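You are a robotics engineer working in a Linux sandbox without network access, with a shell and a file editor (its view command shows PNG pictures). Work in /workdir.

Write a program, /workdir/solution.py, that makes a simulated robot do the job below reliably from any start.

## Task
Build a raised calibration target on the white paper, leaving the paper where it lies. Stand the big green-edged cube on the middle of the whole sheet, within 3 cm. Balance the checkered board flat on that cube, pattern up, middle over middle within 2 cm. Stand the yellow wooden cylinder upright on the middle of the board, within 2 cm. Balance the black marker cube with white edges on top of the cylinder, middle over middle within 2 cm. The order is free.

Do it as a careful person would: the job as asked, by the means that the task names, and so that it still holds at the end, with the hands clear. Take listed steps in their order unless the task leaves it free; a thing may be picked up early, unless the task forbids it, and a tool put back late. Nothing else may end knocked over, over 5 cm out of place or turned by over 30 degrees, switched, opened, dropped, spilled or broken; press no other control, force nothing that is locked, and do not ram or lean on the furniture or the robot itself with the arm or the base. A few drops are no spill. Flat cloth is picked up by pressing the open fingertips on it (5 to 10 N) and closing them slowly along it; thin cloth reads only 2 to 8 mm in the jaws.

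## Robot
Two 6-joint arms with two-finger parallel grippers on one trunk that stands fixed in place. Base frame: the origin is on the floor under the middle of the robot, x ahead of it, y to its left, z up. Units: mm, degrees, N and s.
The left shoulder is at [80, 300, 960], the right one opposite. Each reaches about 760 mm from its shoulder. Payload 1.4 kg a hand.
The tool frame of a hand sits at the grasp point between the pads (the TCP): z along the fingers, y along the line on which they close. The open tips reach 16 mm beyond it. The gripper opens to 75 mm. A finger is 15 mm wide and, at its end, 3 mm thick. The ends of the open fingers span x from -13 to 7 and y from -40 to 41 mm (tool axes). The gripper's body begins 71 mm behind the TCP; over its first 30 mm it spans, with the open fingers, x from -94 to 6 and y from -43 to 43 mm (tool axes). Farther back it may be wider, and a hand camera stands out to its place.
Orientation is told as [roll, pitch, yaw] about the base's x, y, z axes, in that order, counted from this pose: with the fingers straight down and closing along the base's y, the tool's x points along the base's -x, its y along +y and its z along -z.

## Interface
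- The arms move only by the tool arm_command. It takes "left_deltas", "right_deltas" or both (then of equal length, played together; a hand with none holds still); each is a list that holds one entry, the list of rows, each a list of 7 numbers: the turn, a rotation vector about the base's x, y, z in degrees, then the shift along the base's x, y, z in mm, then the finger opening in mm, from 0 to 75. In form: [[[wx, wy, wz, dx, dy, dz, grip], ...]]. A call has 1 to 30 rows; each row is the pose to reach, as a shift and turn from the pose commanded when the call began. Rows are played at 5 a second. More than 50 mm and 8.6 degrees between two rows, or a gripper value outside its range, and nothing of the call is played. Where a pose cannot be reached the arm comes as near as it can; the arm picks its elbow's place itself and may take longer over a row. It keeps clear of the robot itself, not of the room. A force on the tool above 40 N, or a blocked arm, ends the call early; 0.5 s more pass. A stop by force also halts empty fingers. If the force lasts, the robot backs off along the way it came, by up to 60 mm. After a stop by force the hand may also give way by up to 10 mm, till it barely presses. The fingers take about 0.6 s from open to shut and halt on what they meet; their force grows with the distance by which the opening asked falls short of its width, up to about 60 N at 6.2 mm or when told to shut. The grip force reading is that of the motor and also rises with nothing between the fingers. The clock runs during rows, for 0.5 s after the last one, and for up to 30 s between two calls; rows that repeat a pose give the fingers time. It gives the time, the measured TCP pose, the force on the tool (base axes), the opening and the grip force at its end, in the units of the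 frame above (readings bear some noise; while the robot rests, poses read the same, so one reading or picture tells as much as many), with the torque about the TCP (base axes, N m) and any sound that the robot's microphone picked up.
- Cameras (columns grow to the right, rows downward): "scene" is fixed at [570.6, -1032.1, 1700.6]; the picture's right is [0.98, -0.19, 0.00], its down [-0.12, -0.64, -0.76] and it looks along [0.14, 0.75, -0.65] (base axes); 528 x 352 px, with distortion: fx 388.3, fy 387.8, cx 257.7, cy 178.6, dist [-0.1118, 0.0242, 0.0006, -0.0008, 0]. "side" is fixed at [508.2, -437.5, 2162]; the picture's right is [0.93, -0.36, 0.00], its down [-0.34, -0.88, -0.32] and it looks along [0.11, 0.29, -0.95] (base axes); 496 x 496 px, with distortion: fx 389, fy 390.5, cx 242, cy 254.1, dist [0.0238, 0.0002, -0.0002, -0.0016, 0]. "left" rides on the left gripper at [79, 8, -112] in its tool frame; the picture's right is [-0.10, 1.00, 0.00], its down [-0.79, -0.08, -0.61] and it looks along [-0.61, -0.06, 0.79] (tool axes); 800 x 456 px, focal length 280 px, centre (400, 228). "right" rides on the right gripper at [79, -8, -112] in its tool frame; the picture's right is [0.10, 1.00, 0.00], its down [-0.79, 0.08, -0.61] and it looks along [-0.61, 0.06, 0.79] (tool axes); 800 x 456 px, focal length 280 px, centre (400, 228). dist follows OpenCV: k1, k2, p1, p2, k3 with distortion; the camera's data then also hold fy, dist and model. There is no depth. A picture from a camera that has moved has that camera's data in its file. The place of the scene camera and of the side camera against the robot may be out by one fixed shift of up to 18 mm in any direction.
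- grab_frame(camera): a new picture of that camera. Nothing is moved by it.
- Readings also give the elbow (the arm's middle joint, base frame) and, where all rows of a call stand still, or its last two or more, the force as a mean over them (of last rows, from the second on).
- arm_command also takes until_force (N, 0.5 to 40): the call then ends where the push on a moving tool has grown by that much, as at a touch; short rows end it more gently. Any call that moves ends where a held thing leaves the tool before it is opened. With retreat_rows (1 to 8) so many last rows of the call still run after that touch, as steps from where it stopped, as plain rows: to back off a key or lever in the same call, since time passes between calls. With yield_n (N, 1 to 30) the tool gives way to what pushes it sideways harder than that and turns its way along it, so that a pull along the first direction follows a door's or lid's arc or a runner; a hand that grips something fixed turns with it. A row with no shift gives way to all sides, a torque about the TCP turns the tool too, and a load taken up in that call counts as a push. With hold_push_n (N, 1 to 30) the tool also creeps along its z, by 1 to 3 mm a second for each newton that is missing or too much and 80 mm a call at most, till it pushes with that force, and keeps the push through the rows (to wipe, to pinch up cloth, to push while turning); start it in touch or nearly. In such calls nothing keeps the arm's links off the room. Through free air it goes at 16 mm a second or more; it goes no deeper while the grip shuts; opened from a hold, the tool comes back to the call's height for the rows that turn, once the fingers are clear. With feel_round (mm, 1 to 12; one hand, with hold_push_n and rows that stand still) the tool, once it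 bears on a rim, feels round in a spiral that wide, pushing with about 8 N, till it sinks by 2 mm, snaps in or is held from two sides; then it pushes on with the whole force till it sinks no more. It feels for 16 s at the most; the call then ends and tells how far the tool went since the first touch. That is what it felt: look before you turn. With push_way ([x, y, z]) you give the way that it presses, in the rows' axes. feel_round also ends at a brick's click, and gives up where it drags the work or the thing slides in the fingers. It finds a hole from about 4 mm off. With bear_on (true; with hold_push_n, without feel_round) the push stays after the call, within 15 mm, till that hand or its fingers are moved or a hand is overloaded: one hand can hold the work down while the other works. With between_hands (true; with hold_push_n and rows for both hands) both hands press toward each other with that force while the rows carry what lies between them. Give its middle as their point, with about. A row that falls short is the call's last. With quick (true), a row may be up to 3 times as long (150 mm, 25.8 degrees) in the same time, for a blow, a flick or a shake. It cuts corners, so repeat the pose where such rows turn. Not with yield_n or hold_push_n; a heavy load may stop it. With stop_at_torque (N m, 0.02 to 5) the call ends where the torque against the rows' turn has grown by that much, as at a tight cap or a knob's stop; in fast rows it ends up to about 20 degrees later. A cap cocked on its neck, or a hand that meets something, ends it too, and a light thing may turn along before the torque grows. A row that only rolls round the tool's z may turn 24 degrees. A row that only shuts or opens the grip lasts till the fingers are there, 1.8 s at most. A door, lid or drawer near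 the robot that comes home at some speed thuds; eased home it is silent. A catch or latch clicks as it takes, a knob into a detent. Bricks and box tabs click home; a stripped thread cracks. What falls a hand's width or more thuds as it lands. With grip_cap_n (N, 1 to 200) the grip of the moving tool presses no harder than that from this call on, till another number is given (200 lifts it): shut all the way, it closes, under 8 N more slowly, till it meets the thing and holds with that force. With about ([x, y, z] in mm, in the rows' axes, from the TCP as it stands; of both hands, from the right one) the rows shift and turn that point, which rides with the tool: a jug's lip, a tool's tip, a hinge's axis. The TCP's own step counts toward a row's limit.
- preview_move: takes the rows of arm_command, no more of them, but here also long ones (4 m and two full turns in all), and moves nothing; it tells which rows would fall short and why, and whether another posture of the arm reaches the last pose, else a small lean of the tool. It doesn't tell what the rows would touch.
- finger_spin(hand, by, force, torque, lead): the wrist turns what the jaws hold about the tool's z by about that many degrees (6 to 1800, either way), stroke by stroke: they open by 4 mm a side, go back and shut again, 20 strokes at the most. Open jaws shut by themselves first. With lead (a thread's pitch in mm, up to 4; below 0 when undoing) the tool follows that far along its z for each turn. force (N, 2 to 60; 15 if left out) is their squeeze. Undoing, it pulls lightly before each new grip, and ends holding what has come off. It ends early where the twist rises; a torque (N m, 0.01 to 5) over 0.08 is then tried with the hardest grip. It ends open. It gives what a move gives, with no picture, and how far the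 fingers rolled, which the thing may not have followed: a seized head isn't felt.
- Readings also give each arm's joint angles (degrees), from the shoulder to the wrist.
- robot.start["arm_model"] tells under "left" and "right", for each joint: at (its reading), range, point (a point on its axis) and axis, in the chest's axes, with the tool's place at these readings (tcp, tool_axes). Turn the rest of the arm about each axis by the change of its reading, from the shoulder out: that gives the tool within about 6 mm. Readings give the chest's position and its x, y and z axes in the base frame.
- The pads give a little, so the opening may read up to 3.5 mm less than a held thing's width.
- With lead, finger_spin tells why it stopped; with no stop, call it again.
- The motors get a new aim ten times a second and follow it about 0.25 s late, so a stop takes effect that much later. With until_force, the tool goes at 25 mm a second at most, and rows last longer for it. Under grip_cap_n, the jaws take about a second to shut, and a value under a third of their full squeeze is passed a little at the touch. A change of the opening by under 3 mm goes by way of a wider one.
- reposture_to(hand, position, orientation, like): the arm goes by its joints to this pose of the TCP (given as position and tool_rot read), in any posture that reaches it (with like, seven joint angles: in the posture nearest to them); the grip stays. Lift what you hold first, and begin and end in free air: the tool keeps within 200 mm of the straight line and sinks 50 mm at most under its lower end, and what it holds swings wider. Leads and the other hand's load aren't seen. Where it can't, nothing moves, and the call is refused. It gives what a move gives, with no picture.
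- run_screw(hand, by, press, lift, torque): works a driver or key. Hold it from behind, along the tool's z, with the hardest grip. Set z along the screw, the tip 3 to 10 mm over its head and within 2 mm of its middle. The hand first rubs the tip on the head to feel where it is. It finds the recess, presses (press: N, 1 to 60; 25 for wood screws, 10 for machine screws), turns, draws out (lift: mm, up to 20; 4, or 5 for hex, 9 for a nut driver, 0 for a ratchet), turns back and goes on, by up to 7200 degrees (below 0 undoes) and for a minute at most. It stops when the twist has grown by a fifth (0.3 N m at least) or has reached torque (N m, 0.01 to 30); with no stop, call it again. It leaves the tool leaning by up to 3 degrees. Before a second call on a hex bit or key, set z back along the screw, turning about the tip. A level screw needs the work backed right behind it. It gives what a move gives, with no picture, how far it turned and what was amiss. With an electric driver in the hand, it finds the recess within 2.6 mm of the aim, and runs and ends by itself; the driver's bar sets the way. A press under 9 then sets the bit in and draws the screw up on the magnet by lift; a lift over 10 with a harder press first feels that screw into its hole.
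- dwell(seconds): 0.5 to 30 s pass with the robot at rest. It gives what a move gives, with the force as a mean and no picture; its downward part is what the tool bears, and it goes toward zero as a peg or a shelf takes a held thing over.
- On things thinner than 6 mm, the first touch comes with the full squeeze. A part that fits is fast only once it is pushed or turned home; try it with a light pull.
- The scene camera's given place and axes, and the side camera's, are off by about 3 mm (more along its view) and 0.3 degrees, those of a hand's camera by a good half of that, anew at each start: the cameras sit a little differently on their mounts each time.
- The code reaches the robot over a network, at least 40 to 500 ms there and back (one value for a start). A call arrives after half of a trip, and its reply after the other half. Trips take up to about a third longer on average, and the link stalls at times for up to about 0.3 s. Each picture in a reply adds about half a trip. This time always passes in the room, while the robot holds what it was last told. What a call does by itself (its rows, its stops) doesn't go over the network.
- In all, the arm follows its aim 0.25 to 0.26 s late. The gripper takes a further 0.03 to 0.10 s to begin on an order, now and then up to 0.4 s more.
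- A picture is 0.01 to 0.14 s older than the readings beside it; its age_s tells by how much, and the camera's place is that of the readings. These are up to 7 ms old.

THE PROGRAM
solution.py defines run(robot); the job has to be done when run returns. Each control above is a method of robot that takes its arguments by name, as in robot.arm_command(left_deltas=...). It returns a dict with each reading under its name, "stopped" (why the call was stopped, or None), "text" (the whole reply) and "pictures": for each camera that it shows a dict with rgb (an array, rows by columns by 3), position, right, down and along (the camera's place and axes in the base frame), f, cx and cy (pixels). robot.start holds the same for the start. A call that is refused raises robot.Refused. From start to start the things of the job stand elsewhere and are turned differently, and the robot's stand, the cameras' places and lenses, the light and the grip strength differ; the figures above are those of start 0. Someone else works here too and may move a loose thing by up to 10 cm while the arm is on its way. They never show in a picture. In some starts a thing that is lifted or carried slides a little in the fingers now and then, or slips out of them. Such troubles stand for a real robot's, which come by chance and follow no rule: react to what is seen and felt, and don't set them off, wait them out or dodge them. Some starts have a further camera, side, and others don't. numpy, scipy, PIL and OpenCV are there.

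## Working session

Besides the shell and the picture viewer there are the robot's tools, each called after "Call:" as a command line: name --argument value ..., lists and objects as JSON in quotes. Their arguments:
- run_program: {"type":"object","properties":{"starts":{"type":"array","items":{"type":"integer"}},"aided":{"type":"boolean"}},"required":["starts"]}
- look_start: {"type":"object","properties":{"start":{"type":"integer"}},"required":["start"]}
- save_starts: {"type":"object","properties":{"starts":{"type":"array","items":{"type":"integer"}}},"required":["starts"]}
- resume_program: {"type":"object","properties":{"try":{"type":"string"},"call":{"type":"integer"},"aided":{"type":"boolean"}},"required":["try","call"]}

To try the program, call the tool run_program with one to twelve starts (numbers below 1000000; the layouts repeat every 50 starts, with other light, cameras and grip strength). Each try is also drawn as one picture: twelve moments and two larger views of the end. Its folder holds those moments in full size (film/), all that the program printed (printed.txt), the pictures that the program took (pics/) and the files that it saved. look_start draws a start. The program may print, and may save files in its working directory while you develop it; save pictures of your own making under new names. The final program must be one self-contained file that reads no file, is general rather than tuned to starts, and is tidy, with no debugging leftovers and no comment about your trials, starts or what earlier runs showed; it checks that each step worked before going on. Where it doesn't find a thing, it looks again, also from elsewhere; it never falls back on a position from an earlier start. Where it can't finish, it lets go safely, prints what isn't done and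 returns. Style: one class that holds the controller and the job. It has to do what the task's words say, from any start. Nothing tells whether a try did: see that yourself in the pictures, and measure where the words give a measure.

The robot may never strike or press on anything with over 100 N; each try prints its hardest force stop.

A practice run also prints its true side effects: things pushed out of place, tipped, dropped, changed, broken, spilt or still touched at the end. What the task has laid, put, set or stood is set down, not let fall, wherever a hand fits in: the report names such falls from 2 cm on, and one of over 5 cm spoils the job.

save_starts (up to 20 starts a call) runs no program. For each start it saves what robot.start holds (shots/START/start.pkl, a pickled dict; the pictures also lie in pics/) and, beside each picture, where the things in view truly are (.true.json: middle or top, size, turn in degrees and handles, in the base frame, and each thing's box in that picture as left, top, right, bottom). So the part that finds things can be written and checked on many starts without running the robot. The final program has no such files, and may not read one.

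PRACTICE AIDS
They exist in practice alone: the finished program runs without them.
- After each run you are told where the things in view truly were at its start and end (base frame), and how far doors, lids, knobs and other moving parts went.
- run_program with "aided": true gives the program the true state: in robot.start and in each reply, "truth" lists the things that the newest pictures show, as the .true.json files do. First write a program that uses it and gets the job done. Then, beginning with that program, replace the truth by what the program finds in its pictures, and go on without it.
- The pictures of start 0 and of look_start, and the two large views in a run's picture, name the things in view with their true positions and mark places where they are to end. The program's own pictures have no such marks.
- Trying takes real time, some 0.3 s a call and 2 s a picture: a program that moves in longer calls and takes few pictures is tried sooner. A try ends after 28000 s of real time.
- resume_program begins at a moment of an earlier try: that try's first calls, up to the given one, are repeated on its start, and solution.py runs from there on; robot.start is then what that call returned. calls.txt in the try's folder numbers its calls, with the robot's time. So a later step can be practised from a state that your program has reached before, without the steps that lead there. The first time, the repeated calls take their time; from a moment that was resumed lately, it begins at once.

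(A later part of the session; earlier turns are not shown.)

```bash
cd /workdir/dev; cat p6_job.py
```

```text
    # ------------------------------------------------------------ finding things

    def look_at(self, point, *wanted, hands=SIDE):
        """Looks at a point with the free hand that sees it best. Gives the names of the things seen."""
        views = {hand: self.viewpoint(hand, point) for hand in hands if hand not in self.held}
        hand = min(views, key=lambda hand: views[hand][1], default=None)
        if hand is None or views[hand][1] == np.inf:
            return set()
        self.travel(hand, views[hand][0])
        return self.look(hand, *wanted)

    def sweep(self, wanted, points):
        """Looks at one point after the other until the wanted things have been seen."""
        missing = set(wanted)
        for point in points:
            if missing:
                missing -= self.look_at(np.array([*point, BENCH_Z + 20][:3]), *missing)
        return missing

    def find(self, name):
        """Looks for a thing where it should be, then round about, then all over the bench."""
        near = [self.things[name][:3, 3]] if name in self.things else []
        near += [place[:2] + step for place in near for step in ((0, 0), (-90, 0), (0, 110), (0, -110), (110, 0))]
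        if self.sweep([name], near + SEARCH_POINTS):
            self.things.pop(name, None)
            raise RuntimeError(f"the {LABEL[name]} is not to be seen")

    def find_edge(self):
        """Measures the bench's front edge, beside the board."""
        nearest = min(pose[0, 3] for pose in self.things.values())
        for ahead, aside in product((0, 50, -50), (0, 120, -80)):
            x = self.edge + 20 if self.edge > NEAREST_EDGE else nearest - 20
            if "edge" in self.look_at(np.array([x - ahead, self.things["board"][1, 3] + aside, BENCH_Z]), "edge"):
                return
        raise RuntimeError("the bench's front edge is not to be seen")

    def survey(self):
        """Raises the hands, then calibrates both arms while they look the bench over."""
        for hand in SIDE:
            self.glide(hand, rise(110) @ self.tool(hand), FAST)
            self.follow(hand, joint_path(self.joints(hand), PARKED[hand]), FAST)
        for hand, side in SIDE.items():
            for x, y in SURVEY_POINTS:
                self.look_at(np.array([x, y * side, BENCH_Z]), hands=[hand])
            self.park(hand)

    # ------------------------------------------------------------ handling things

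    def holds(self, hand, name):
        return -7 < self.width(hand) - GRIP_WIDTH[name] < 6

    def has_moved(self, name, before):
        step = step_between(before, likest(name, self.things[name], before))
        return np.linalg.norm(step[:3]) > 8 or np.linalg.norm(step[3:]) > 6

    def stays(self, hand, name, before):
        """Looks at a thing again, with the other hand if need be; False if it is no longer at `before`."""
        if name not in self.look(hand, name):
            if name not in self.look_at(before[:3, 3], name, hands=[OTHER[hand]]):
                self.doubted.add(name)
                raise RuntimeError(f"the {LABEL[name]} is not where it was")
            self.park(OTHER[hand])
        return not self.has_moved(name, before)

    def following(self, name, before):
        """The motion that takes a thing from where it was thought to be to where it is."""
        return likest(name, self.things[name], before) @ inverse(before)

    def pull_board(self, plan):
        """Draws the board over the front edge."""
        hand, (start, end), before = plan["hand"], plan["stroke"], self.things["board"]
        self.park(OTHER[hand])
        self.travel(hand, self.joints_for(hand, rise(HOOK_LIFT) @ start))
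        if not self.stays(hand, "board", before):
            return
        start = self.following("board", before) @ start
        self.glide_exactly(hand, rise(18) @ start, SLOW, 4)
        self.glide_exactly(hand, start, CREEPING)
        self.glide_exactly(hand, end, SLOW, 3.5)
        self.glide(hand, shift([6, 0, 2]) @ end, SLOW)
        self.assume("board", self.resting("board", end @ inverse(shift([-HOOK_GAP, 0, 0]) @ start) @ before),
                    [10, 10, 0.4, 0.25, 0.25, 6])
        self.doubted.add("board")
        self.glide(hand, shift([6, 0, HOOK_LIFT]) @ end, SLOW)
        self.find_edge()

    def pick(self, plan):
        """Takes a thing and lifts it; False if it has been moved and the plan is out of date."""
        hand, name, tool = plan["hand"], plan["name"], plan["tool"]
        before = self.things[name]
        self.park(OTHER[hand])
        self.set_fingers(hand, APPROACH_WIDTH[name])
        above = rise(BACK_OFF if name == "board" else 0)
        self.travel(hand, within_limits(self.joints_for(hand, above @ tool @ rise(-BACK_OFF))))
        if not self.stays(hand, name, before):
            return False
        self.glide_exactly(hand, self.following(name, before) @ tool @ rise(-BACK_OFF + 10), SLOW, 4)
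        self.glide_exactly(hand, self.following(name, before) @ tool, SLOW)
        if name in self.look(hand) and self.has_moved(name, before):
            self.glide(hand, self.tool(hand) @ rise(-BACK_OFF), SLOW)
            return False
        seat = inverse(self.tool(hand)) @ likest(name, self.things[name], tool @ inverse(plan["grip"]))
        hold = inverse(plan["grip"])
        hold[[0, 2], 3] = seat[[0, 2], 3]
        self.set_fingers(hand, *np.linspace(APPROACH_WIDTH[name], GRIP_WIDTH[name] - 8, 6)[1:], 0, 0)
        self.held[hand] = name, inverse(hold)
        del self.things[name]
        sunk = max(BENCH_Z - bottom_of(name, self.scene()[name]), 0)
        self.glide(hand, rise(LIFT + sunk) @ self.tool(hand), SLOW)
        if not self.holds(hand, name):
            raise RuntimeError(f"the {LABEL[name]} is not in the fingers")
        return True

    def check_grip(self, hand, *wanted):
        """Sees how the thing sits in the fingers; the other hand looks for what this one cannot see."""
        name = self.held[hand][0]
        if not self.holds(hand, name):
            raise RuntimeError(f"the {LABEL[name]} has left the fingers")
        missing = {name, *wanted} - self.look(hand, *wanted)
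        if missing:
            point = self.scene()[name][:3, 3] - [0, 0, 0 if name in missing else 40]
            missing -= self.look_at(point, *wanted, hands=[OTHER[hand]])
        return missing

    def aim(self, hand, targets):
        """The target on which the thing is easiest to set down as it is held, a little aslant if need be."""
        name, grip = self.held[hand]
        axis, leans = ("x", [0, -7, 7, -14, 14]) if name == "board" else ("y", [0, -4, 4])
        grips = grip @ about(axis, leans)
        ease, poses = self.place_options(hand, name, targets, grips, self.world(hand, parked=True))
        best = np.argmax(np.minimum(ease, 0.3) - 0.015 * np.abs(leans) + (ease > 0))
        return poses[best] @ grips[best] @ inverse(grip) if ease[best] > 0 else None

    def place(self, hand, spare_places=None):
        """Sets the held thing down on the tower or on one of the spare places."""
        name, on_tower = self.held[hand][0], spare_places is None
        wanted, target = [SUPPORT[name]] * on_tower, None
        self.park(OTHER[hand])
        for turn in range(5):
            options = self.tower_targets(name) if on_tower else spare_places
            if turn:
                options = options[[np.argmin([np.linalg.norm(step_between(target, each)) for each in options])]]
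            target = self.aim(hand, options)
            if target is None:
                raise RuntimeError(f"the {LABEL[name]} cannot be set down as it is held")
            miss = step_between(self.scene()[name], rise(HOVER) @ target)
            if turn > 1 and np.hypot(*miss[:2]) < 5 and np.linalg.norm(miss[3:]) < 3 or turn == 4:
                break
            if not turn:
                self.travel(hand, within_limits(self.joints_for(hand, rise(LIFT) @ target @ self.held[hand][1])))
            elif np.hypot(*miss[:2]) < 30:
                self.glide_exactly(hand, rise(HOVER) @ target @ self.held[hand][1], SLOW, 4)
            else:
                raise RuntimeError(f"the place for the {LABEL[name]} has moved")
            missing = self.check_grip(hand, *([] if turn else wanted))
            if missing - {name} or (on_tower and self.next_layer() != name):
                self.doubted.update(wanted)
                raise RuntimeError(f"the {LABEL[SUPPORT[name]]} is not where it was")
        self.set_down(hand, target)
        self.placings[name] += on_tower

    def set_down(self, hand, target):
        """Lowers the held thing, lets what is under it take its weight, lets go and draws back."""
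        name, grip = self.held[hand]
        self.glide(hand, rise(-1.5) @ target @ grip, CREEPING)
        self.glide(hand, self.tool(hand), CREEPING, bearing_load=False)
        if self.scene()[name][2, 3] > target[2, 3] + 5:
            self.glide(hand, target @ grip, CREEPING, bearing_load=False)
        pose = self.scene()[name]
        self.set_fingers(hand, *np.linspace(GRIP_WIDTH[name] - 2, APPROACH_WIDTH[name], 5), APPROACH_WIDTH[name])
        del self.held[hand]
        self.assume(name, self.resting(name, pose), [4, 4, 0.4, 0.25, 0.25, 4])
        self.doubted.add(name)
        self.failed_placings = 0
        self.glide(hand, self.tool(hand) @ rise(-BACK_OFF), SLOW)
        self.look(hand)

    # ------------------------------------------------------------ the job

    def burden(self, name):
        """The layer that rests on a thing, if there is one."""
        lower = self.things[name]
        for other, pose in self.things.items():
            if other in LAYERS and other != name and abs(bottom_of(other, pose) - top_of(name, lower)) < 6 \
                    and thing_distance(name, lower, np.r_[pose[:2, 3], lower[2, 3]]) < 3:
                return other
        return None

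    def offset(self, name):
        """How far a layer is from the middle of its support; infinite if it does not stand on it."""
        below = SUPPORT.get(name)
        if name not in self.things or below not in self.things:
            return np.inf
        pose, support = likest(name, self.things[name], np.eye(4)), self.things[below]
        offset = float(np.hypot(*(pose - support)[:2, 3]))
        stands = tilt(pose) < 8 and abs(bottom_of(name, pose) - top_of(below, support)) < 6 and offset < 60
        return offset if stands and (below == "paper" or self.offset(below) < np.inf) else np.inf

    def next_layer(self):
        """The lowest layer that is not good enough; it is held to a tighter limit while it is bare."""
        in_hand = [name for name, _ in self.held.values()]
        for name, upper in zip(LAYERS, LAYERS[1:] + (None,)):
            lenient = upper in in_hand or self.offset(upper) < np.inf or self.placings[name] > 2
            if self.offset(name) > (ALLOWED_OFFSET if lenient else WANTED_OFFSET)[name]:
                return name
        return None

    def work(self):
        """Does one step; False when nothing is left to do."""
        in_hand = [name for name, _ in self.held.values()]
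        for name in (*reversed(LAYERS), "paper"):
            if name not in in_hand and (name not in self.things or name in self.doubted and not self.burden(name)):
                self.find(name)
        self.doubted.clear()
        if self.edge == NEAREST_EDGE:
            self.find_edge()
        name = self.next_layer()
        for hand, (held, _) in self.held.items():
            due = held == name and self.failed_placings < 3 and self.aim(hand, self.tower_targets(held)) is not None
            self.place(hand, None if due else self.spare_places(held))
            return True
        if name is None:
            return False
        plan = self.plan_step(name)
        if plan["ease"] < 0.1:
            raise RuntimeError(f"no way to take the {LABEL[name]}")
        if "stroke" in plan:
            self.pull_board(plan)
        elif self.pick(plan):
            self.place(plan["hand"], plan["targets"] if plan.get("relay") else None)
        return True

    def recover(self):
        """After a setback: notes what has left the fingers, draws the hands back and doubts the tower."""
        self.unrest = min(self.unrest + 0.015, 0.1)
        self.doubted |= {name for name in LAYERS if self.offset(name) < np.inf}
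        for hand, (name, _) in list(self.held.items()):
            pose = self.scene()[name]
            if not self.holds(hand, name):
                del self.held[hand]
                self.assume(name, self.resting(name, pose), ANYWHERE_FLAT)
                self.doubted.add(name)
            else:
                self.failed_placings += 1
                if bottom_of(name, pose) < self.level_under(name, pose) + LIFT - 10:
                    self.glide(hand, rise(LIFT - 10) @ self.tool(hand), SLOW)
        for step, hand in product((self.withdraw, self.park), SIDE):
            if hand not in self.held:
                self.attempt(step, hand)

    def attempt(self, step, *arguments):
        """Runs a step; gives None and tells why if it meets a setback."""
        try:
            return step(*arguments) is not False
        except (RuntimeError, np.linalg.LinAlgError) as trouble:
            print(f"Setback: {trouble}.")
            return None

    def let_go(self, hand):
        """Leaves a held thing on a spare place or, failing that, on what is under it."""
        if hand in self.held:
            self.attempt(self.place, hand, self.spare_places(self.held[hand][0]))
        if hand in self.held:
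            name = self.held[hand][0]
            pose = self.scene()[name]
            self.set_down(hand, rise(self.level_under(name, pose) - bottom_of(name, pose)) @ pose)

    def build(self):
        """Works until a last look shows the tower finished, or until nothing helps any more."""
        self.attempt(self.survey)
        checked, setbacks = False, 0
        for _ in range(45):
            busy = self.attempt(self.work)
            if busy is None:
                setbacks += 1
                self.attempt(self.recover)
            if setbacks > 14 or (busy is False and checked):
                break
            checked = busy is False
            if checked:
                self.doubted.update(LAYERS)
        for step, hand in product((self.let_go, self.withdraw, self.park), SIDE):
            self.attempt(step, hand)
        self.report()

    def report(self):
        for name in LAYERS:
            offset, below = self.offset(name), LABEL[SUPPORT[name]]
            if offset == np.inf:
                print(f"Not done: the {LABEL[name]} is not stacked on the {below}.")
            else:
                verdict = "Done" if offset <= ALLOWED_OFFSET[name] else "Not done"
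                print(f"{verdict}: the {LABEL[name]} is {offset:.0f} mm from the middle of the {below}.")


def run(robot):
    TowerBuilder(robot).build()
```

```bash
cd /workdir/dev; cat p2_vision.py
```

```text
# ---------------------------------------------------------------- vision

# The picture channel in which a thing stands out from the bench, and those that hint at it.
OUTLINE_CHANNEL = {"board": "pale", "green": "green", "marker": "pale", "cylinder": "yellow",
                   "blue": "blue"}
BLOB_CHANNELS = {"paper": ["white"], "board": ["dark", "white"], "green": ["green"],
                 "marker": ["dark", "pale"], "cylinder": ["yellow"], "blue": ["blue"]}
HUES = set(OUTLINE_CHANNEL.values())
LEAST_SLOPE, CLEAR_SLOPE, LEAST_CLIMB = 4.0, 15.0, 12.0
VENEER = 5.0  # So far down the bench's front has the colour of its top.

# The least error of a fitted pose, and the turns from which a search sets out.
FIT_FLOOR = {name: np.repeat(floor, 3) for name, floor in {
    "paper": (0.6, 0.3), "board": (0.4, 0.25), "green": (0.4, 0.5), "marker": (0.4, 0.5),
    "cylinder": (1.2, 2.0), "blue": (1.0, 1.5)}.items()}
RESTING_TURNS = {
    "paper": [about("z", range(0, 180, 30))], "board": [about("z", range(0, 360, 30))],
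    "cylinder": [np.eye(4)[None], about("z", range(0, 180, 30)) @ about("y", 90)],
    **{name: [about("z", range(0, 90, 18))] for name in ("green", "marker", "blue")}}
# Steps that bring the board's squares onto themselves, and so can deceive a fit.
CHECKER_ALIASES = [shift([15 * i, 15 * j + 12 * flip, 0]) @ about("z", 180 * flip)
                   for i, j, flip in product(range(-2, 3), range(-2, 3), (0, 1))
                   if (i + j + flip) % 2 == 0 and abs(i) + abs(j) <= 2]


def frame_edges(middle, half, spacing, outward, gap):
    """Edge samples round a rectangle: point, way to the brighter side, face normal, spacing, gap.

    The gap is how far off the edge may be searched before a like one comes.
    """
    rows = []
    for axis, side in product((0, 1), (-1, 1)):
        count = max(2, round(2 * half[1 - axis] / spacing))
        for along in (np.arange(count) + 0.5) / count * 2 - 1:
            point, way = np.array(middle, float), np.zeros(3)
            point[axis] += side * half[axis]
            point[1 - axis] += along * (half[1 - axis] - 1)
            way[axis] = side * outward
            rows.append([*point, *way, 0, 0, 1, spacing, gap])
    return np.array(rows)


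def cube_print(name, squares):
    face = np.vstack([frame_edges((0, 0, SIZE[name][2] / 2), (half, half), 4, outward, gap)
                      for half, outward, gap in squares])
    return np.vstack([np.hstack([face[:, i:i + 3] @ turn[:3, :3].T for i in (0, 3, 6)] + [face[:, 9:]])
                      for turn in CUBE_TURNS[:6]])


PRINTED = {
    "paper": ("white", frame_edges((0, 0, 0), SIZE["paper"] / 2, 8, -1, 60)),
    "board": ("grey", np.vstack([frame_edges((15 * i - 52.5, 15 * j - 24, 9), (7.5, 7.5), 7, 1, 12)
                                 for i in range(8) for j in range(5) if (i + j) % 2 == 0])),
    "green": ("grey", cube_print("green", [(16, 1, 5), (20, -1, 4.5)])),
    "marker": ("grey", cube_print("marker", [(21, 1, 6)])),
}


def picture_pose(picture):
    pose = shift(picture["position"])
    axes = np.array([picture["right"], picture["down"], picture["along"]], float).T
    pose[:3, :3] = Rotation.from_matrix(axes).as_matrix()
    return pose


def project(view, points):
    """Pixels and depths of points in the base frame."""
    local = (points - view["pose"][:3, 3]) @ view["pose"][:3, :3]
    return local[..., :2] / np.maximum(local[..., 2:], 1) * view["f"] + view["centre"], local[..., 2]


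def sample(image, pixels):
    pixels = np.atleast_2d(pixels[..., 0]).astype("f4"), np.atleast_2d(pixels[..., 1]).astype("f4")
    return cv2.remap(image, *pixels, cv2.INTER_LINEAR, borderMode=cv2.BORDER_REPLICATE)


def make_view(picture, mount, opening):
    """A hand camera's picture as channels, with a mask of what its own hand leaves free."""
    rgb = cv2.GaussianBlur(picture["rgb"].astype("f4"), (0, 0), 0.7)
    r, g, b = np.moveaxis(rgb, -1, 0)
    warm = np.maximum(r, g)
    view = {
        "f": picture["f"], "centre": np.array([picture["cx"], picture["cy"]]) - 0.5,
        "pose": mount, "mount": mount, "opening": opening,
        "rgb": rgb, "grey": 70 * np.log(rgb.mean(axis=2) + 12), "white": rgb.min(axis=2), "dark": 255 - rgb.max(axis=2),
        "pale": 120 * np.minimum((b + 8) / (warm + 8), 1),
        "green": 150 * np.maximum((g - np.maximum(r, b)) / (g + 20), -0.1),
        "blue": 150 * np.maximum((b - warm) / (b + 20), -0.1),
        "yellow": 250 * np.maximum((np.minimum(r, g) - b) / (warm + 20), 0.3),
    }
    finger = np.array([(7, 0, 17), (-13, 0, 17), (7, 4, 17), (7, 27, -58), (7, 27, -75),
                       (7, 0, -75), (-85, 0, -60)]) + [0, opening / 2, 0]
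    body = np.array(list(product((-94, 7), (-60, 60), (-125, -62))))
    hidden = np.zeros(rgb.shape[:2], np.uint8)
    for part in (finger, finger * [1, -1, 1], body):
        cv2.fillConvexPoly(hidden, cv2.convexHull(project(view, part)[0].astype(np.int32)), 1)
    hidden[[0, -1]] = hidden[:, [0, -1]] = 1
    view["free"] = 1 - cv2.dilate(hidden, np.ones((9, 9), np.uint8))
    wood = (view["free"] > 0) & (r > g * 1.15) & (g > b * 1.5) & (r > 80)
    view["wood"] = {key: float(np.median(view[key][wood])) if wood.any() else 0.0
                    for key in ("white", "dark", "pale", "yellow")}
    return view


def mask_spheres(view, middles, radii):
    """Marks what these spheres may hide as not free."""
    for pixel, depth, radius in zip(*project(view, middles), radii):
        if depth > 20:
            cv2.circle(view["free"], tuple(pixel.astype(int).tolist()), int(view["f"] * (radius + 4) / depth), 0, -1)


def in_sight(view, points, name=None):
    """Which points lie in the picture, behind neither the hand nor another thing."""
    pixels, depth = project(view, points)
    in_hand = carry_points(view["mount"] @ inverse(view["pose"]), points)
    in_jaws = box_distance(in_hand, np.array([60, view["opening"] / 2 + 2, 55])) < 0
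    visible = (depth > 20) & ((sample(view["free"], pixels).reshape(depth.shape) > 0) | in_jaws)
    for other, pose in view["things"].items():
        if other not in (name, "paper"):
            local = (points - pose[:3, 3]) @ pose[:3, :3]
            ray = (view["pose"][:3, 3] - points) @ pose[:3, :3] + 1e-9
            half = SIZE[other] / 2 + [1.5, 1.5, -2]
            near, far = np.sort([(-half - local) / ray, (half - local) / ray], axis=0)
            visible &= np.maximum(near.max(axis=-1), 0) >= np.minimum(far.min(axis=-1), 1)
    return visible


def printed_edges(view, name, pose):
    """Visible samples of the print: point, normal in the picture, and length, gap and probe in pixels."""
    table = PRINTED[name][1]
    points = carry_points(pose, table[:, :3])
    way, facing = table[:, 3:6] @ pose[:3, :3].T, table[:, 6:9] @ pose[:3, :3].T
    ray = view["pose"][:3, 3] - points
    pixels = project(view, points)[0]
    along = project(view, points + np.cross(way, facing))[0] - pixels
    length = np.linalg.norm(along, axis=1) + 1e-9
    normals = along[:, ::-1] * [1, -1] / length[:, None]
    across = (normals * (project(view, points + way)[0] - pixels)).sum(axis=1)
    gaps = np.abs(across) * table[:, 10]
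    keep = ((ray * facing).sum(axis=1) > 0.12 * np.linalg.norm(ray, axis=1)) & (gaps > 2.2)
    edges = np.column_stack([points, normals * np.sign(across)[:, None], length * table[:, 9], gaps,
                             np.minimum(gaps / 4, 3)])
    return edges[keep & in_sight(view, points, name)]


def outline_edges(view, name, pose):
    """Visible samples of the silhouette (of the board: its white top), in the same form."""
    points = carry_points(pose, corners(name)[1::2] if name == "board" else corners(name))
    pixels, depth = project(view, points)
    if depth.min() < 20:
        return np.empty((0, 8))
    hull = cv2.convexHull(pixels.astype("f4"), returnPoints=False).ravel()
    rows, probe = [], np.clip(4 * view["f"] / depth.mean(), 2.5, 9)
    for i, j in zip(hull, np.roll(hull, 1)):
        along = pixels[j] - pixels[i]
        length = np.hypot(*along) + 1e-9
        normal = np.array([along[1], -along[0]]) / length
        normal *= np.sign(normal @ (pixels.mean(axis=0) - pixels[i]))
        count = min(int(length / 5) + 1, 30)
        rows += [[*(points[i] + (points[j] - points[i]) * (k + 0.5) / count), *normal, length / count, 40, probe]
                 for k in range(count)]
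    edges = np.array(rows)
    return edges[in_sight(view, edges[:, :3], name)]


def match_edges(view, channel, edges, reach):
    """How far along its normal each sample finds its edge in the picture; nan where it finds none.

    An edge lies where the colour changes fastest. The channel has to climb across it, unless it
    is a clear silhouette. That climb is the second row of the result.
    """
    if not len(edges):
        return np.empty((2, 0))
    offsets = np.arange(-reach - 1, reach + 1.01, 0.5)
    normals, gaps, probes = edges[:, None, 3:5], edges[:, 6:7], edges[:, None, 7:]
    pixels = project(view, edges[:, :3])[0][:, None] + normals * offsets[:, None]
    colour = sample(view["rgb"], pixels)
    slope = np.linalg.norm(colour[:, 2:] - colour[:, :-2], axis=-1)
    before, here, after = slope[:, :-2], slope[:, 1:-1], slope[:, 2:]
    pixels, offsets = pixels[:, 2:-2], offsets[2:-2]
    climb = (sample(view[channel], pixels + normals * probes)
             - sample(view[channel], pixels - normals * np.minimum(probes, 3)))
    plausible = (climb > LEAST_CLIMB) | ((here > CLEAR_SLOPE) & (climb > -LEAST_CLIMB) & (channel in HUES))
    peak = (here >= before) & (here >= after) & (here > LEAST_SLOPE) & plausible & (np.abs(offsets) <= gaps)
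    merit = peak * np.maximum(climb, LEAST_CLIMB) * np.sqrt(here) * np.exp(-0.5 * (offsets / reach) ** 2)
    best = np.arange(len(edges)), merit.argmax(axis=1)
    bend = np.minimum((before - 2 * here + after)[best], -1e-3)
    found = np.where(peak[best], offsets[best[1]] + 0.25 * (before - after)[best] / bend, np.nan)
    return np.array([found, climb[best]])


def edge_sets(view, name, pose):
    """Channel and samples of a thing's edges; the set that proves the thing best comes first."""
    sets = [(PRINTED[name][0], printed_edges(view, name, pose))] if name in PRINTED else []
    if name in OUTLINE_CHANNEL:
        sets.append((OUTLINE_CHANNEL[name], outline_edges(view, name, pose)))
    return sets


def fit_pose(view, name, guess, spread, reach):
    """Fits a thing's edges to the picture, searching from `reach` pixels down to two.

    Gives the pose, its information matrix and its judgement. `spread` is the guess's covariance.
    """
    pose, prior, information = guess, np.linalg.inv(spread), np.zeros((6, 6))
    reaches = [r for r in (30, 22, 16, 12, 9, 6, 4) if r <= reach] + [3, 2, 2]
    for reach in reaches:
        sets = edge_sets(view, name, pose)
        if len(sets) == 2 and reach > 8 and len(sets[1][1]) > 10:
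            sets = sets[1:]
        edges = np.vstack([edges for _, edges in sets])
        found = np.concatenate([match_edges(view, *each, reach)[0] for each in sets])
        trust = np.concatenate([np.full(len(e), 0.1 if k else 1.0) for k, (_, e) in enumerate(sets)])
        trust *= np.minimum(edges[:, 5] / 5, 1)
        edges, trust, found = (a[np.isfinite(found)] for a in (edges, trust, found))
        if len(edges) < 8:
            return None
        pixels, depth = project(view, edges[:, :3])
        normals = edges[:, 3:5]
        outward = (normals * (pixels - view["centre"])).sum(axis=1)
        gain = np.column_stack([normals * view["f"], -outward]) / depth[:, None] @ view["pose"][:3, :3].T
        gain = np.hstack([gain, np.radians(np.cross(edges[:, :3] - pose[:3, 3], gain))])
        noise, step = max(0.6, reach / 4), np.zeros(6)
        for softness in (3, 1.5, 1):
            weight = trust / (noise ** 2 + ((found - gain @ step) / softness) ** 2)
            information = gain.T @ (gain * weight[:, None])
            step = np.linalg.solve(information + prior,
                                   gain.T @ (weight * found) + prior @ step_between(pose, guess))
        pose = nudged(pose, step)
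    return {"pose": pose, "information": information, **judge_pose(view, name, pose)}


def judge_pose(view, name, pose):
    """The share of a thing's edges that the picture bears out, their length, and a merit to compare by."""
    slack = max(1.2, 0.6 * view["f"] / distance(pose, view["pose"]))
    shares, lengths, merit = [], [], 0.0
    for k, (channel, edges) in enumerate(edge_sets(view, name, pose)):
        found, climb = match_edges(view, channel, edges, 3)
        good = edges[:, 5] * (np.abs(found) < slack + 0.8 * k) / (edges[:, 5].sum() + 1e-9)
        shares.append(good.sum())
        lengths.append(edges[:, 5].sum())
        merit += (0.5 if k else 1) * good @ (1 + np.tanh(climb / 150))
        if channel == "green" or (channel in HUES and not k):
            shares[0] *= good @ (climb > LEAST_CLIMB) > 0.3
    return {"share": shares[0], "merit": merit, "length": lengths[0]}


def convincing(fit, share):
    return fit is not None and fit["share"] >= share and fit["length"] >= 100


def best_fit(fits, share):
    return max((fit for fit in fits if convincing(fit, share)), key=lambda fit: fit["merit"], default=None)


def part_in_sight(view, name, pose):
    return in_sight(view, carry_points(pose, skin(name)), name).mean()


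def blob_middles(view, name, channel, height):
    """Places at this height where the picture has a patch of about the thing's colour and size."""
    wood = view["wood"]
    level = {"white": wood["white"] * 1.3 + 55, "dark": 255 - (255 - wood["dark"]) * 0.5,
             "pale": wood["pale"] + 30, "yellow": wood["yellow"] + 28, "green": 15, "blue": 25}[channel]
    mask = ((view[channel] > level) & (view["free"] > 0)).astype(np.uint8)
    if channel != "white":
        mask = cv2.morphologyEx(mask, cv2.MORPH_CLOSE, np.ones((9, 9), np.uint8))
    mask = cv2.morphologyEx(mask, cv2.MORPH_OPEN, np.ones((3, 3), np.uint8))
    camera, places = view["pose"], []
    for contour in cv2.findContours(mask, cv2.RETR_EXTERNAL, cv2.CHAIN_APPROX_SIMPLE)[0]:
        hull = cv2.convexHull(contour)[:, 0]
        rays = np.column_stack([(hull - view["centre"]) / view["f"], np.ones(len(hull))]) @ camera[:3, :3].T
        if cv2.contourArea(hull) < 120 or rays[:, 2].max() > -0.03 or camera[2, 3] < height + 10:
            continue
        patch = (camera[:2, 3] + rays[:, :2] * (height - camera[2, 3]) / rays[:, 2:]).astype("f4")
        place = np.r_[cv2.minAreaRect(patch)[0], height]
        whole = project(view, corners(name) + place)[0].astype("f4")
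        part = cv2.contourArea(hull) / (cv2.contourArea(cv2.convexHull(whole)) + 1e-9)
        if 0.2 < part < 1.8 and 280 < place[0] < 1000 and abs(place[1]) < 650:
            places.append(place)
    return places


def find_front_edge(view):
    """The x at which the bench's top begins, or None if the picture does not show it well."""
    xs, ys = np.arange(240, 640, 0.5), np.arange(-450, 450, 6.0)
    points = np.stack(np.meshgrid(xs, ys, [BENCH_Z]), axis=-1)[:, :, 0]
    pixels, depth = project(view, points)
    usable = in_sight(view, points) & (depth < 450)
    wood = sample(view["pale"], pixels) < view["wood"]["pale"] + 11
    samples = []
    for seen, top in zip(usable, wood):
        runs = np.convolve(seen & top, np.ones(30), "valid") == 30
        first = runs.argmax()
        if runs.any() and first >= 30 and seen[first - 30:first].all() and top[first - 30:first].mean() < 0.3:
            samples.append(xs[first])
    if len(samples) < 15:
        return None
    edge = np.median(samples)
    slant = (edge - view["pose"][0, 3]) / (view["pose"][2, 3] - BENCH_Z)
    agreed = np.mean(np.abs(samples - edge) < 3) > 0.7 and abs(slant) < 0.9
    return edge + VENEER * max(slant, 0) if agreed else None
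```

```bash
cd /workdir/dev; cat p3_sense.py; cat devwrap.py; cat load.py; cat t5.py; cat m2.py m3.py; cat x2.py; ls ../runs
```

```text
# ---------------------------------------------------------------- the controller and the job

class TowerBuilder:
    """Finds the things, keeps the arms calibrated, and stacks the four layers."""

    def __init__(self, robot):
        self.robot = robot
        self.note(robot.start)
        self.command = dict(self.measured)
        self.opening = dict.fromkeys(SIDE, OPEN)
        self.sag = {hand: np.zeros(6) for hand in SIDE}
        self.mount = {hand: inverse(self.measured[hand]) @ picture_pose(robot.start["pictures"][hand])
                      for hand in SIDE}
        self.errors = {hand: np.zeros(len(ARM_SPREAD)) for hand in SIDE}
        self.covariance = np.diag(np.r_[ARM_SPREAD, ARM_SPREAD, np.ones(6 * len(SIZE))] ** 2)
        self.things = {}
        self.held = {}
        self.doubted = set()
        self.edge = NEAREST_EDGE
        self.random = np.random.default_rng(0)
        self.unrest = 0.0
        self.placings = dict.fromkeys(LAYERS, 0)
        self.failed_placings = 0

    # ------------------------------------------------------------ where the arms are

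    def note(self, reply):
        self.reading = reply
        self.measured = {hand: read_pose(reply, hand) for hand in SIDE}

    def joints(self, hand):
        return arm_joints(inverse(FOOT[hand]) @ self.measured[hand])

    def width(self, hand):
        return self.reading[f"{hand}_gripper_width"]

    def links(self, hand, joints, errors=None):
        """True poses of elbow, forearm's end, wrist and tool at these joint readings."""
        errors = self.errors[hand] if errors is None else errors
        foot = nudged(FOOT[hand], errors[BASE])
        return [foot @ frame for frame in arm_frames(joints + errors[ZEROS] + errors[PLAY])]

    def tool(self, hand):
        return self.links(hand, self.joints(hand))[-1]

    def camera(self, hand, joints, errors):
        return self.links(hand, joints, errors)[-1] @ nudged(self.mount[hand], errors[MOUNT])

    def joints_for(self, hand, tool):
        """The joint readings at which the tool truly has this pose."""
        errors = self.errors[hand]
        return arm_joints(inverse(nudged(FOOT[hand], errors[BASE])) @ tool) - errors[ZEROS] - errors[PLAY]

    # ------------------------------------------------------------ where the things are

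    def scene(self):
        """The poses of all known things, those in a hand included."""
        return {**self.things, **{name: self.tool(hand) @ inverse(grip)
                                  for hand, (name, grip) in self.held.items()}}

    def level_under(self, name, pose):
        """The height of what a thing at this pose rests on."""
        level = BENCH_Z
        for other, lower in self.things.items():
            probe = np.r_[pose[:2, 3], lower[2, 3]]
            if other != name and lower[2, 3] < pose[2, 3] - 20 and thing_distance(other, lower, probe) < 3:
                level = max(level, top_of(other, lower))
        return level

    def resting(self, name, pose):
        """The nearest pose in which the thing stands flat, or the cylinder lies, on what is under it."""
        pose = likest(name, pose, np.eye(4))
        if name == "cylinder" and tilt(pose) > 45:
            turn = about("z", bearing(pose[:3, 2])) @ about("y", 90)
        else:
            turn = about("z", bearing(pose[:3, 0]))
        return shift([*pose[:2, 3], self.level_under(name, pose) - bottom_of(name, turn)]) @ turn

    def forget(self, slot, spread):
        self.covariance[slot, :] = self.covariance[:, slot] = 0
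        self.covariance[slot, slot] = np.diag(np.square(spread))

    def assume(self, name, pose, spread):
        self.things[name] = pose
        self.forget(SLOT[name], spread)

    def loosen(self, hand):
        """After a move the joints sit anew in their play."""
        start = SLOT[hand].start
        self.errors[hand][PLAY] *= 0.5
        play = slice(start + PLAY.start, start + PLAY.stop)
        self.covariance[play, :] *= 0.5
        self.covariance[:, play] *= 0.5
        self.covariance[play, play] += np.diag(ARM_SPREAD[PLAY] ** 2) * (3 if hand in self.held else 0.75)

    def sensitivity(self, view, name, pose):
        """How the pose at which a thing is seen changes with the filter's state."""
        matrix = np.zeros((6, len(self.covariance)))
        matrix[:, SLOT[name]] = np.eye(6)
        matrix[:, SLOT[view["hand"]]] = -view["drift"]
        matrix[:3, SLOT[view["hand"]]] -= np.radians(
            np.cross(view["drift"][3:].T, pose[:3, 3] - view["pose"][:3, 3])).T
        return matrix

    def fuse(self, view, name, fit):
        """Kalman update with one fit; False if it does not agree with what is known."""
        pose = self.things[name]
        seen = step_between(pose, likest(name, fit["pose"], pose))
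        ray = pose[:3, 3] - view["pose"][:3, 3]
        noise = np.linalg.inv(fit["information"] + np.eye(6) * 1e-4) * 2 + np.diag(FIT_FLOOR[name] ** 2)
        noise[:3, :3] += np.outer(ray, ray) * (FIT_FLOOR[name][0] * 0.01) ** 2
        matrix = self.sensitivity(view, name, pose)
        weight = np.linalg.inv(matrix @ self.covariance @ matrix.T + noise)
        if seen @ weight @ seen > 28:
            return False
        gain = self.covariance @ matrix.T @ weight
        change, keep = gain @ seen, np.eye(len(gain)) - gain @ matrix
        self.covariance = keep @ self.covariance @ keep.T + gain @ noise @ gain.T
        for hand in SIDE:
            self.errors[hand] += change[SLOT[hand]]
        self.things = {other: nudged(pose, change[SLOT[other]]) for other, pose in self.things.items()}
        return True

    def adopt(self, view, name, fit):
        """Takes a fit as the new place of a thing: resting if that agrees, else as it is seen."""
        before = dict(self.things), self.covariance.copy()
        self.assume(name, self.resting(name, fit["pose"]), ANYWHERE_FLAT)
        if self.fuse(view, name, fit):
            return True
        if name != "paper" and convincing(fit, 0.9) and bottom_of(name, fit["pose"]) > BENCH_Z - 4:
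            self.assume(name, fit["pose"], ANYWHERE)
            return self.fuse(view, name, fit)
        self.things, self.covariance = before
        return False

    def expected_spread(self, view, name, pose, own):
        """Covariance of the pose at which a thing should appear, given its own spread."""
        matrix = self.sensitivity(view, name, pose)
        matrix[:, SLOT[name]] = 0
        return matrix @ self.covariance @ matrix.T + np.diag(np.square(own))

    def track(self, view, name):
        """Fits a thing near the pose at which it is expected."""
        pose = self.things[name]
        spread = self.expected_spread(view, name, pose, [3, 3, 1, 1, 1, 3])
        scale = view["f"] / max(distance(pose, view["pose"]), 80)
        reach = 2.5 * scale * np.sqrt(np.diag(spread)[:3].max())
        fits = [fit_pose(view, name, pose, spread, pixels) for pixels in (4, max(reach, 9))]
        return best_fit(fits, 0.7)

    def track_held(self, view, holder):
        """Fits a thing between the pads, where it can only slide or swivel. False if it is not seen."""
        (name, grip), tool = self.held[holder], self.tool(holder)
        pose = tool @ inverse(grip)
        axes = np.kron(np.eye(2), tool[:3, :3])
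        firm = [4, 1.5, 4, 0.3, 0.3, 0.3] if holder == view["hand"] else [5, 4, 5, 1.5, 2, 1.5]
        spreads = [axes @ np.diag(np.square(firm) + [0, 0, 0, 0, swivel ** 2, 0]) @ axes.T for swivel in (0, 6)]
        best = None
        for slide in (0, 6, 12, 18):
            steps = {(x, 0, z, 0, 0, 0) for x, z in product(range(-slide, slide + 1, 6), repeat=2)
                     if max(abs(x), abs(z)) == slide}
            fits = [fit_pose(view, name, nudged(pose, axes @ step), spread, 9)
                    for step, spread in product(steps, spreads)]
            for fit in fits[1::2]:
                if fit:
                    fit["merit"] -= 0.15
            best = best_fit([best, *fits], 0.7)
            if slide >= 6 and convincing(best, 0.85):
                break
        if best:
            self.held[holder] = name, inverse(likest(name, best["pose"], pose)) @ tool
        return best is not None

    def search(self, view, name):
        """Fits a thing to each patch of its colour, wherever it may have come to rest."""
        levels = [BENCH_Z] + [top_of(other, pose) for other, pose in self.things.items()
                              if other in LAYERS and name in LAYERS[LAYERS.index(other) + 1:][:2]]
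        fits = []
        for level, turns, channel in product(levels, RESTING_TURNS[name], BLOB_CHANNELS[name]):
            for place in blob_middles(view, name, channel, level - bottom_of(name, turns[0])):
                if any(thing_distance(other, pose, place) < 5 for other, pose in view["things"].items()
                       if other not in (name, "paper")):
                    continue
                for guess in shift(place) @ turns:
                    spread = self.expected_spread(view, name, guess, [25, 25, 2, 2, 2, 15])
                    fits.append(fit_pose(view, name, guess, spread, 30))
        best = best_fit(fits, 0.4)
        if best and name == "board":
            spread = self.expected_spread(view, name, best["pose"], [4, 4, 2, 2, 2, 3])
            fits += [fit_pose(view, name, best["pose"] @ step, spread, 4) for step in CHECKER_ALIASES]
        best = best_fit(fits, 0.8)
        return best if best and part_in_sight(view, name, best["pose"]) > 0.6 else None

    def take_view(self, hand):
        """A new picture of a hand's camera, with the way its pose depends on the arm's errors."""
        picture = self.robot.grab_frame(camera=hand)["pictures"][hand]
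        self.measured[hand] = picture_pose(picture) @ inverse(self.mount[hand])
        self.loosen(hand)
        view = make_view(picture, self.mount[hand], self.width(hand))
        joints, errors = self.joints(hand), self.errors[hand]
        camera = self.camera(hand, joints, errors)
        view.update(hand=hand, pose=camera, drift=np.array(
            [step_between(camera, self.camera(hand, joints, errors + step)) * 10
             for step in np.eye(len(errors)) * 0.1]).T)
        mask_spheres(view, *self.spheres(OTHER[hand], self.joints(OTHER[hand]), self.width(OTHER[hand])))
        return view

    def look(self, hand, *wanted):
        """Takes a picture and updates all that it shows. Gives the names of the things seen."""
        view = self.take_view(hand)
        joints, errors, wanted = self.joints(hand), self.errors[hand], {*wanted, *self.doubted}
        holders = {name: holder for holder, (name, _) in self.held.items()}
        seen = set()
        for name in sorted(SIZE, key=lambda name: (name in holders, name not in self.things)):
            view["pose"], view["things"] = self.camera(hand, joints, errors), self.scene()
            known = name in self.things
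            fit = self.track(view, name) if known else None
            if name in holders:
                if self.track_held(view, holders[name]):
                    seen.add(name)
            elif fit and self.fuse(view, name, fit):
                seen.add(name)
            elif fit or not known or name in wanted or part_in_sight(view, name, self.things[name]) > 0.7:
                fit = best_fit([fit, self.search(view, name)], 0.8)
                if fit and self.adopt(view, name, fit):
                    seen.add(name)
        view["pose"], view["things"] = self.camera(hand, joints, errors), self.scene()
        edge = find_front_edge(view) if seen - set(holders) and "board" in view["things"] else None
        if edge is not None and ("edge" in wanted or abs(edge - self.edge) < 8):
            self.edge = edge
            seen.add("edge")
        self.doubted -= seen
        return seen


import pickle, time, traceback
np.set_printoptions(precision=1,suppress=True,linewidth=200)
def true_things(T):
    o={}
    for t in T or []:
        n={'calibration board':'board','marker cube':'marker','wooden cylinder':'cylinder','paper sheet':'paper','test cube':'green'}.get(t['name'])
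        if n=='green' and t['size'][0]<50: n='blue' if t['size'][0]>35 else None
        if n: o[n]=t
    return o
class Spy:
    def __init__(s,r): s.r=r; s.start=r.start; s.Refused=r.Refused; s.n=0; s.last=None
    def arm_command(s,**k): s.n+=1; return s.r.arm_command(**k)
    def grab_frame(s,**k): s.n+=1; s.last=s.r.grab_frame(**k); return s.last
class Dev(TowerBuilder):
    def report(s): print('offsets',np.array([s.offset(n) for n in LAYERS]))
    log=[]; k=0
    def say(s,*a): print('[%d %.0fs]'%(s.robot.n,s.reading['time_s']),*a,file=open('log.txt','a'))
    def attempt(s,step,*a):
        def logged():
            try: return step(*a)
            except RuntimeError as e: s.say('Setback',e); raise
        return super().attempt(logged)
    def take_view(s,hand):
        s.view=super().take_view(hand)
        return s.view
    def follow(s,hand,path,speed,bearing_load=True):
        q0=s.joints(hand); a0=arm_joints(inverse(FOOT[hand])@s.command[hand])
        try: super().follow(hand,path,speed,bearing_load)
        finally:
            s.log.append(dict(hand=hand,path=path,speed=speed,q0=q0,a0=a0,q=s.joints(hand),a=arm_joints(inverse(FOOT[hand])@s.command[hand]),held=s.held.get(hand),sag=s.sag[hand].copy(),bl=bearing_load,raw=s.reading[hand+'_joint angles'],n=s.robot.n))
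            pickle.dump(s.log,open('moves.pkl','wb'))
    def play(s,hand,poses,openings):
        t=super().play(hand,poses,openings)
        if t: s.say('TROUBLE',t,len(poses),[l for l in s.reading['text'].split('\n') if 'reach' in l or 'sound' in l or 'hear' in l])
        return t
    def look(s,hand,*w):
        import copy
        state=copy.deepcopy({k:v for k,v in s.__dict__.items() if k not in ('robot','view','reading')}); state['reading']={k:v for k,v in s.reading.items() if k!='pictures'}
        held=dict(s.held); seen=super().look(hand,*w); T=true_things(s.robot.last.get('truth')); sc=s.scene(); o=''
        for n in SIZE:
            if n in seen:
                o+=' '+n[:3]
                if n in T: o+=str(sc[n][:3,3]-T[n]['centre'])+('t%d/%s'%(tilt(likest(n,sc[n],np.eye(4))),T[n].get('tilt')) if T[n].get('tilt') else '')
        for h,(n,g) in s.held.items(): o+=' grip%s'%step_between(inverse(held[h][1]),inverse(g))
        if 'edge' in seen: o+=' edge %.1f'%s.edge
        pic=s.robot.last['pictures'][hand]; im=pic['rgb'].copy()
        for n,p in sc.items():
            for j,(ch,e) in enumerate(edge_sets(s.view,n,p)):
                for u in project(s.view,e[:,:3])[0] if len(e) else []: cv2.circle(im,(int(round(u[0])),int(round(u[1]))),0,((255,0,0) if n in seen else (0,0,255)),-1)
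        cv2.putText(im,'%d %s'%(s.k,hand),(5,445),0,.7,(255,255,0),2)
        cv2.imwrite('look%02d.jpg'%s.k,im[:,:,::-1],[cv2.IMWRITE_JPEG_QUALITY,92])
        pickle.dump(dict(state=state,hand=hand,wanted=w,pic=pic,truth=T),open('look%02d.pkl'%s.k,'wb'))
        s.say('look%d'%s.k,hand[0],o); s.k+=1
        return seen
    def tell(s,tag,hand,tool):
        s.say('  ',tag,hand[0],'miss',step_between(tool,s.tool(hand)),'F',np.array(s.reading[hand+'_ft_force']).round(),'w',s.width(hand),'at',tool[:3,3].round(),'el %d'%s.joints(hand)[2])
    def glide(s,hand,tool,speed,bearing_load=True): super().glide(hand,tool,speed,bearing_load); s.tell('glide' if bearing_load else 'unload',hand,tool)
    def travel(s,hand,goal,may_clear=True): super().travel(hand,goal,may_clear); s.tell('travel',hand,s.links(hand,goal)[-1])
    def set_fingers(s,hand,*o): super().set_fingers(hand,*o); s.say('   fingers',hand[0],o[-1],s.width(hand),s.reading[hand+'_grip_force'])
    def plan_step(s,name):
        p=super().plan_step(name)
        if 'hand' not in p: s.say('NO PLAN',name); return p
        t=p['stroke'][0] if 'stroke' in p else p['tool']
        s.say('PLAN',p['name'],'pull' if 'stroke' in p else 'relay' if p.get('relay') else 'direct',p['hand'],'ease %.2f pitch %d heading %d'%(p['ease'],np.degrees(np.arccos(-t[2,2])),bearing(t[:3,2])),'offsets',np.array([s.offset(n) for n in LAYERS]),'grip',p['grip'][:3,3] if 'grip' in p else '')
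        return p
def run(robot):
    b=Dev(Spy(robot))
    b.build()
    b.say('END offsets',np.array([b.offset(n) for n in LAYERS]))
import pickle,sys,glob,json,time,os
D=os.path.dirname(os.path.abspath(__file__)) if '__file__' in globals() else '/workdir/dev'
exec(compile(''.join(open(f).read() for f in sorted(glob.glob('/workdir/dev/p[0-9]_*.py'))),'/workdir/v/all.py','exec'))
open('/workdir/v/all.py','w').write(''.join(open(f).read() for f in sorted(glob.glob('/workdir/dev/p[0-9]_*.py'))))
np.set_printoptions(precision=1,suppress=True,linewidth=170)
from mont import mont
def true_things(T):
    o={}
    for t in T:
        n={'calibration board':'board','marker cube':'marker','wooden cylinder':'cylinder','paper sheet':'paper','test cube':'green'}.get(t['name'])
        if n=='green' and t['size'][0]<50: n='blue' if t['size'][0]>35 else None
        if n=='paper':
            c=np.array(t['own_corners']); d=c[1]-c[0]+c[2]-c[3]; o[n]=shift(np.r_[t['centre'][:2],860.25])@about('z',bearing(d))
        elif n: o[n]=shift(t['centre'])@about('z',t.get('yaw',0))
    return o
def layout(n):
    T=[]
    for f in glob.glob(f'/workdir/shots/{n}/pics/*.true.json'):
        j=json.load(open(f)); T+=j if isinstance(j,list) else j.get('things',j.get('truth'))
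    return true_things(T)
def draw(rgb,view,things):
    im=cv2.resize(rgb,None,fx=2,fy=2,interpolation=cv2.INTER_CUBIC)
    for n,p in things.items():
        for k,(ch,e) in enumerate(edge_sets(view,n,p)):
            if len(e):
                for u in project(view,e[:,:3])[0]: cv2.circle(im,(int(u[0]*2+1),int(u[1]*2+1)),1,(255,0,0) if k==0 else (0,0,255),-1)
    return im
class R: pass
def restore(f,k=None):
    if k is not None: f=f'/workdir/runs/{f}/look{k:02d}.pkl'
    d=pickle.load(open(f,'rb')); b=TowerBuilder.__new__(TowerBuilder); b.__dict__.update(d['state']); r=R(); r.grab_frame=lambda camera:{'pictures':{camera:d['pic']}}; b.robot=r; b.note(b.reading) if 'measured' not in d['state'] else 0
    return b,d
def viewof(b,d):
    h=d['hand']; v=b.take_view(h); v['pose']=b.camera(h,b.joints(h),b.errors[h]); v['things']=b.scene(); return v
def crop(v,rgb,n,p,size=520,reach=4,label=''):
    u=project(v,carry_points(p,corners(n)))[0]; c=(u.min(0)+u.max(0))/2; h=np.ptp(u,axis=0).max()/2+14; z=size/2/h
    M=np.array([[z,0,size/2-z*c[0]],[0,z,size/2-z*c[1]]]); im=cv2.warpAffine(rgb,M,(size,size),flags=cv2.INTER_CUBIC)
    for ch,e in edge_sets(v,n,p):
        if len(e):
            f=match_edges(v,ch,e,reach)[0]; px=project(v,e[:,:3])[0]
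            for q,o,nn in zip(px,f,e[:,3:5]):
                a=tuple((M@[*q,1]).round().astype(int).tolist()); cv2.circle(im,a,1,(0,0,255) if np.isfinite(o) else (255,0,0),-1)
                if np.isfinite(o): cv2.circle(im,tuple((M@[*(q+nn*o),1]).round().astype(int).tolist()),1,(0,255,0),-1)
    j=judge_pose(v,n,p); cv2.putText(im,'%s s%.2f m%.2f'%(label,j['share'],j['merit']),(4,size-8),0,.6,(255,0,255),2)
    return im
exec(open('t4.py').read().split("if __name__")[0])
# dry run of the planner and the routes, without pictures
for n in map(int,sys.argv[1:]) if len(sys.argv)>1 else range(30):
    b=builder(n); o=''; t=time.time(); Q={h:PARKED[h].copy() for h in SIDE}; b.joints=lambda h:Q[h]
    def go(h,T):
        global o
        q=T if T.shape==(6,) else within_limits(b.joints_for(h,T))
        try:
            p=b.route(h,q)
            if p is None: raise RuntimeError
            o+=' z%d'%(b.links(h,p)[-1][:,2,3].max())
        except RuntimeError as e: o+=' NOROUTE'
        Q[h]=q
    try:
      for k in range(12):
        name=b.next_layer()
        if name is None: break
        p=b.plan_step(name); h=p['hand']; name=p['name']
        Q[OTHER[h]]=PARKED[OTHER[h]]
        if 'stroke' in p:
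            s,e=p['stroke']; o+=' | pull %.2f %s p%d'%(p['ease'],h[0],np.degrees(np.arccos(-s[2,2]))); go(h,rise(50)@s)
            b.things['board']=standing('board',(b.edge+16,b.things['board'][1,3]),-90,860); Q[h]=b.joints_for(h,rise(50)@e)
        else:
            o+=' | %s%s %s'%(name[:3],'*' if p.get('relay') else '',desc(p))
            go(h,rise(60*(name=='board'))@p['tool']@rise(-60)); Q[h]=b.joints_for(h,rise(50 if name=='board' else 30)@p['tool']); b.held[h]=name,p['grip']; del b.things[name]
            tg=b.aim(h,p['targets']); go(h,rise(30)@tg@p['grip']); del b.held[h]; b.things[name]=tg; Q[h]=b.joints_for(h,tg@p['grip']@rise(-60))
            if p.get('relay'): o+=' ->%s'%tg[:2,3]
    except RuntimeError as e: o+=' FAIL %s'%e
    print(n,o,'%.1fs'%(time.time()-t))
exec(open('load.py').read())
b=TowerBuilder.__new__(TowerBuilder)
for r,n in (('011_start22',71),('011_start10',66),('011_start3',66),('011_start7',67),('011_start5',69),('011_start4',0),('011_start8',0),('011_start19',0)):
    M=pickle.load(open(f'/workdir/runs/{r}/moves.pkl','rb'))
    i=[k for k,m in enumerate(M) if (m['n']==n or not n) and m['held'] and m['held'][0]=='board'][0]; m=M[i]; h=m['hand']
    prev=[p for p in M[:i] if p['hand']==h][-1]
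    b.command={h:FOOT[h]@arm_frames(m['a0'])[-1]}; b.sag={h:prev['sag'].copy()}; b.held={h:m['held']}
    a=b.joint_aims(h,m['path'],True)[-1]; e=m['path'][-1]; d=step_between(arm_frames(e)[-1],arm_frames(a)[-1])
    print(r,m['n'],'planned dev %.1f mm %.1f deg'%(np.linalg.norm(d[:3]),np.linalg.norm(d[3:])),d,'a-goal',a-e,'sag',b.sag[h],'q-goal',m['q']-e,'grip',m['held'][1][:3,3])
exec(open('load.py').read())
S={}
for r in sys.argv[1:]:
  for f in sorted(glob.glob(f'/workdir/runs/{r}/moves.pkl')):
    for m in pickle.load(open(f,'rb')):
        if m['speed']<20: continue
        e=m['path'][-1]; d=step_between(arm_frames(e)[-1],arm_frames(m['q'])[-1]); n=m['held'][0] if m['held'] else '-'
        S.setdefault(n,[]).append([np.linalg.norm(d[:3]),np.linalg.norm(d[3:]),d[2]])
        if np.linalg.norm(d[:3])>7: print(f.split('/')[-2],m['n'],n,d,'q',e.round(),'q-goal',m['q']-e,'a-q',m['a']-m['q'],'sag',m['sag'],'tail',e-m['path'][-6])
for n,v in S.items(): v=np.array(v); print(n,len(v),'mm',np.percentile(v[:,0],[50,90,100]),'deg',np.percentile(v[:,1],[50,90,100]),'dz',v[:,2].mean().round(1))

np.set_printoptions(precision=1,suppress=True,linewidth=200)
def run(robot):
    b=TowerBuilder(robot); h='left'; b.edge=380
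    def go(zs):
        c=b.command[h]; t=b.play(h,[rise(z)@c for z in zs],[OPEN]*len(zs)); a=rise(zs[-1])@c; d=step_between(b.measured[h],a)
        return t,'%.1fmm %.2fdeg'%(np.linalg.norm(d[:3]),np.linalg.norm(d[3:])),(arm_joints(inverse(FOOT[h])@a)-b.joints(h))[1:4]
    b.glide(h,rise(110)@b.tool(h),FAST)
    for x,pitch in ((470,15),(450,55),(740,50)):
        T=shift([x,400,900])@pointing(10,pitch)
        b.glide(h,rise(60)@T,FAST); b.glide(h,rise(-22)@T,SLOW); last=None
        for k in range(30):
            r=go([-3]*3)
            if r[0]: break
            last=r
        print(x,pitch,'ok',last[1:],'stop',r[0] and r[0][:55],r[1:],b.reading['left_ft_force'])
        b.glide(h,rise(60)@T,FAST)
    T=shift([560,400,900])@pointing(10,55); b.glide(h,rise(60)@T,FAST); b.glide(h,rise(-22)@T,SLOW)
    for tail in ([-20]*4,[-20]*2,[-20]):
        r=go([-20,-40,-60,-60,-60,-60]+tail); print(len(tail),r)
        if r[0]: break
        go([20,20])
    b.glide(h,rise(60)@T,FAST)
003_start0
004_start0
005_start1
005_start14
005_start3
006_start7
007_start0
008_start0
008_start1
009_start1
009_start2
009_start5
009_start7
010_start7
011_start10
011_start19
011_start22
011_start3
011_start4
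011_start5
011_start7
011_start8
012_start10
013_start10
014_start10
014_start13
014_start16
014_start17
014_start18
014_start20
014_start21
014_start22
014_start26
014_start29
015_start0
```

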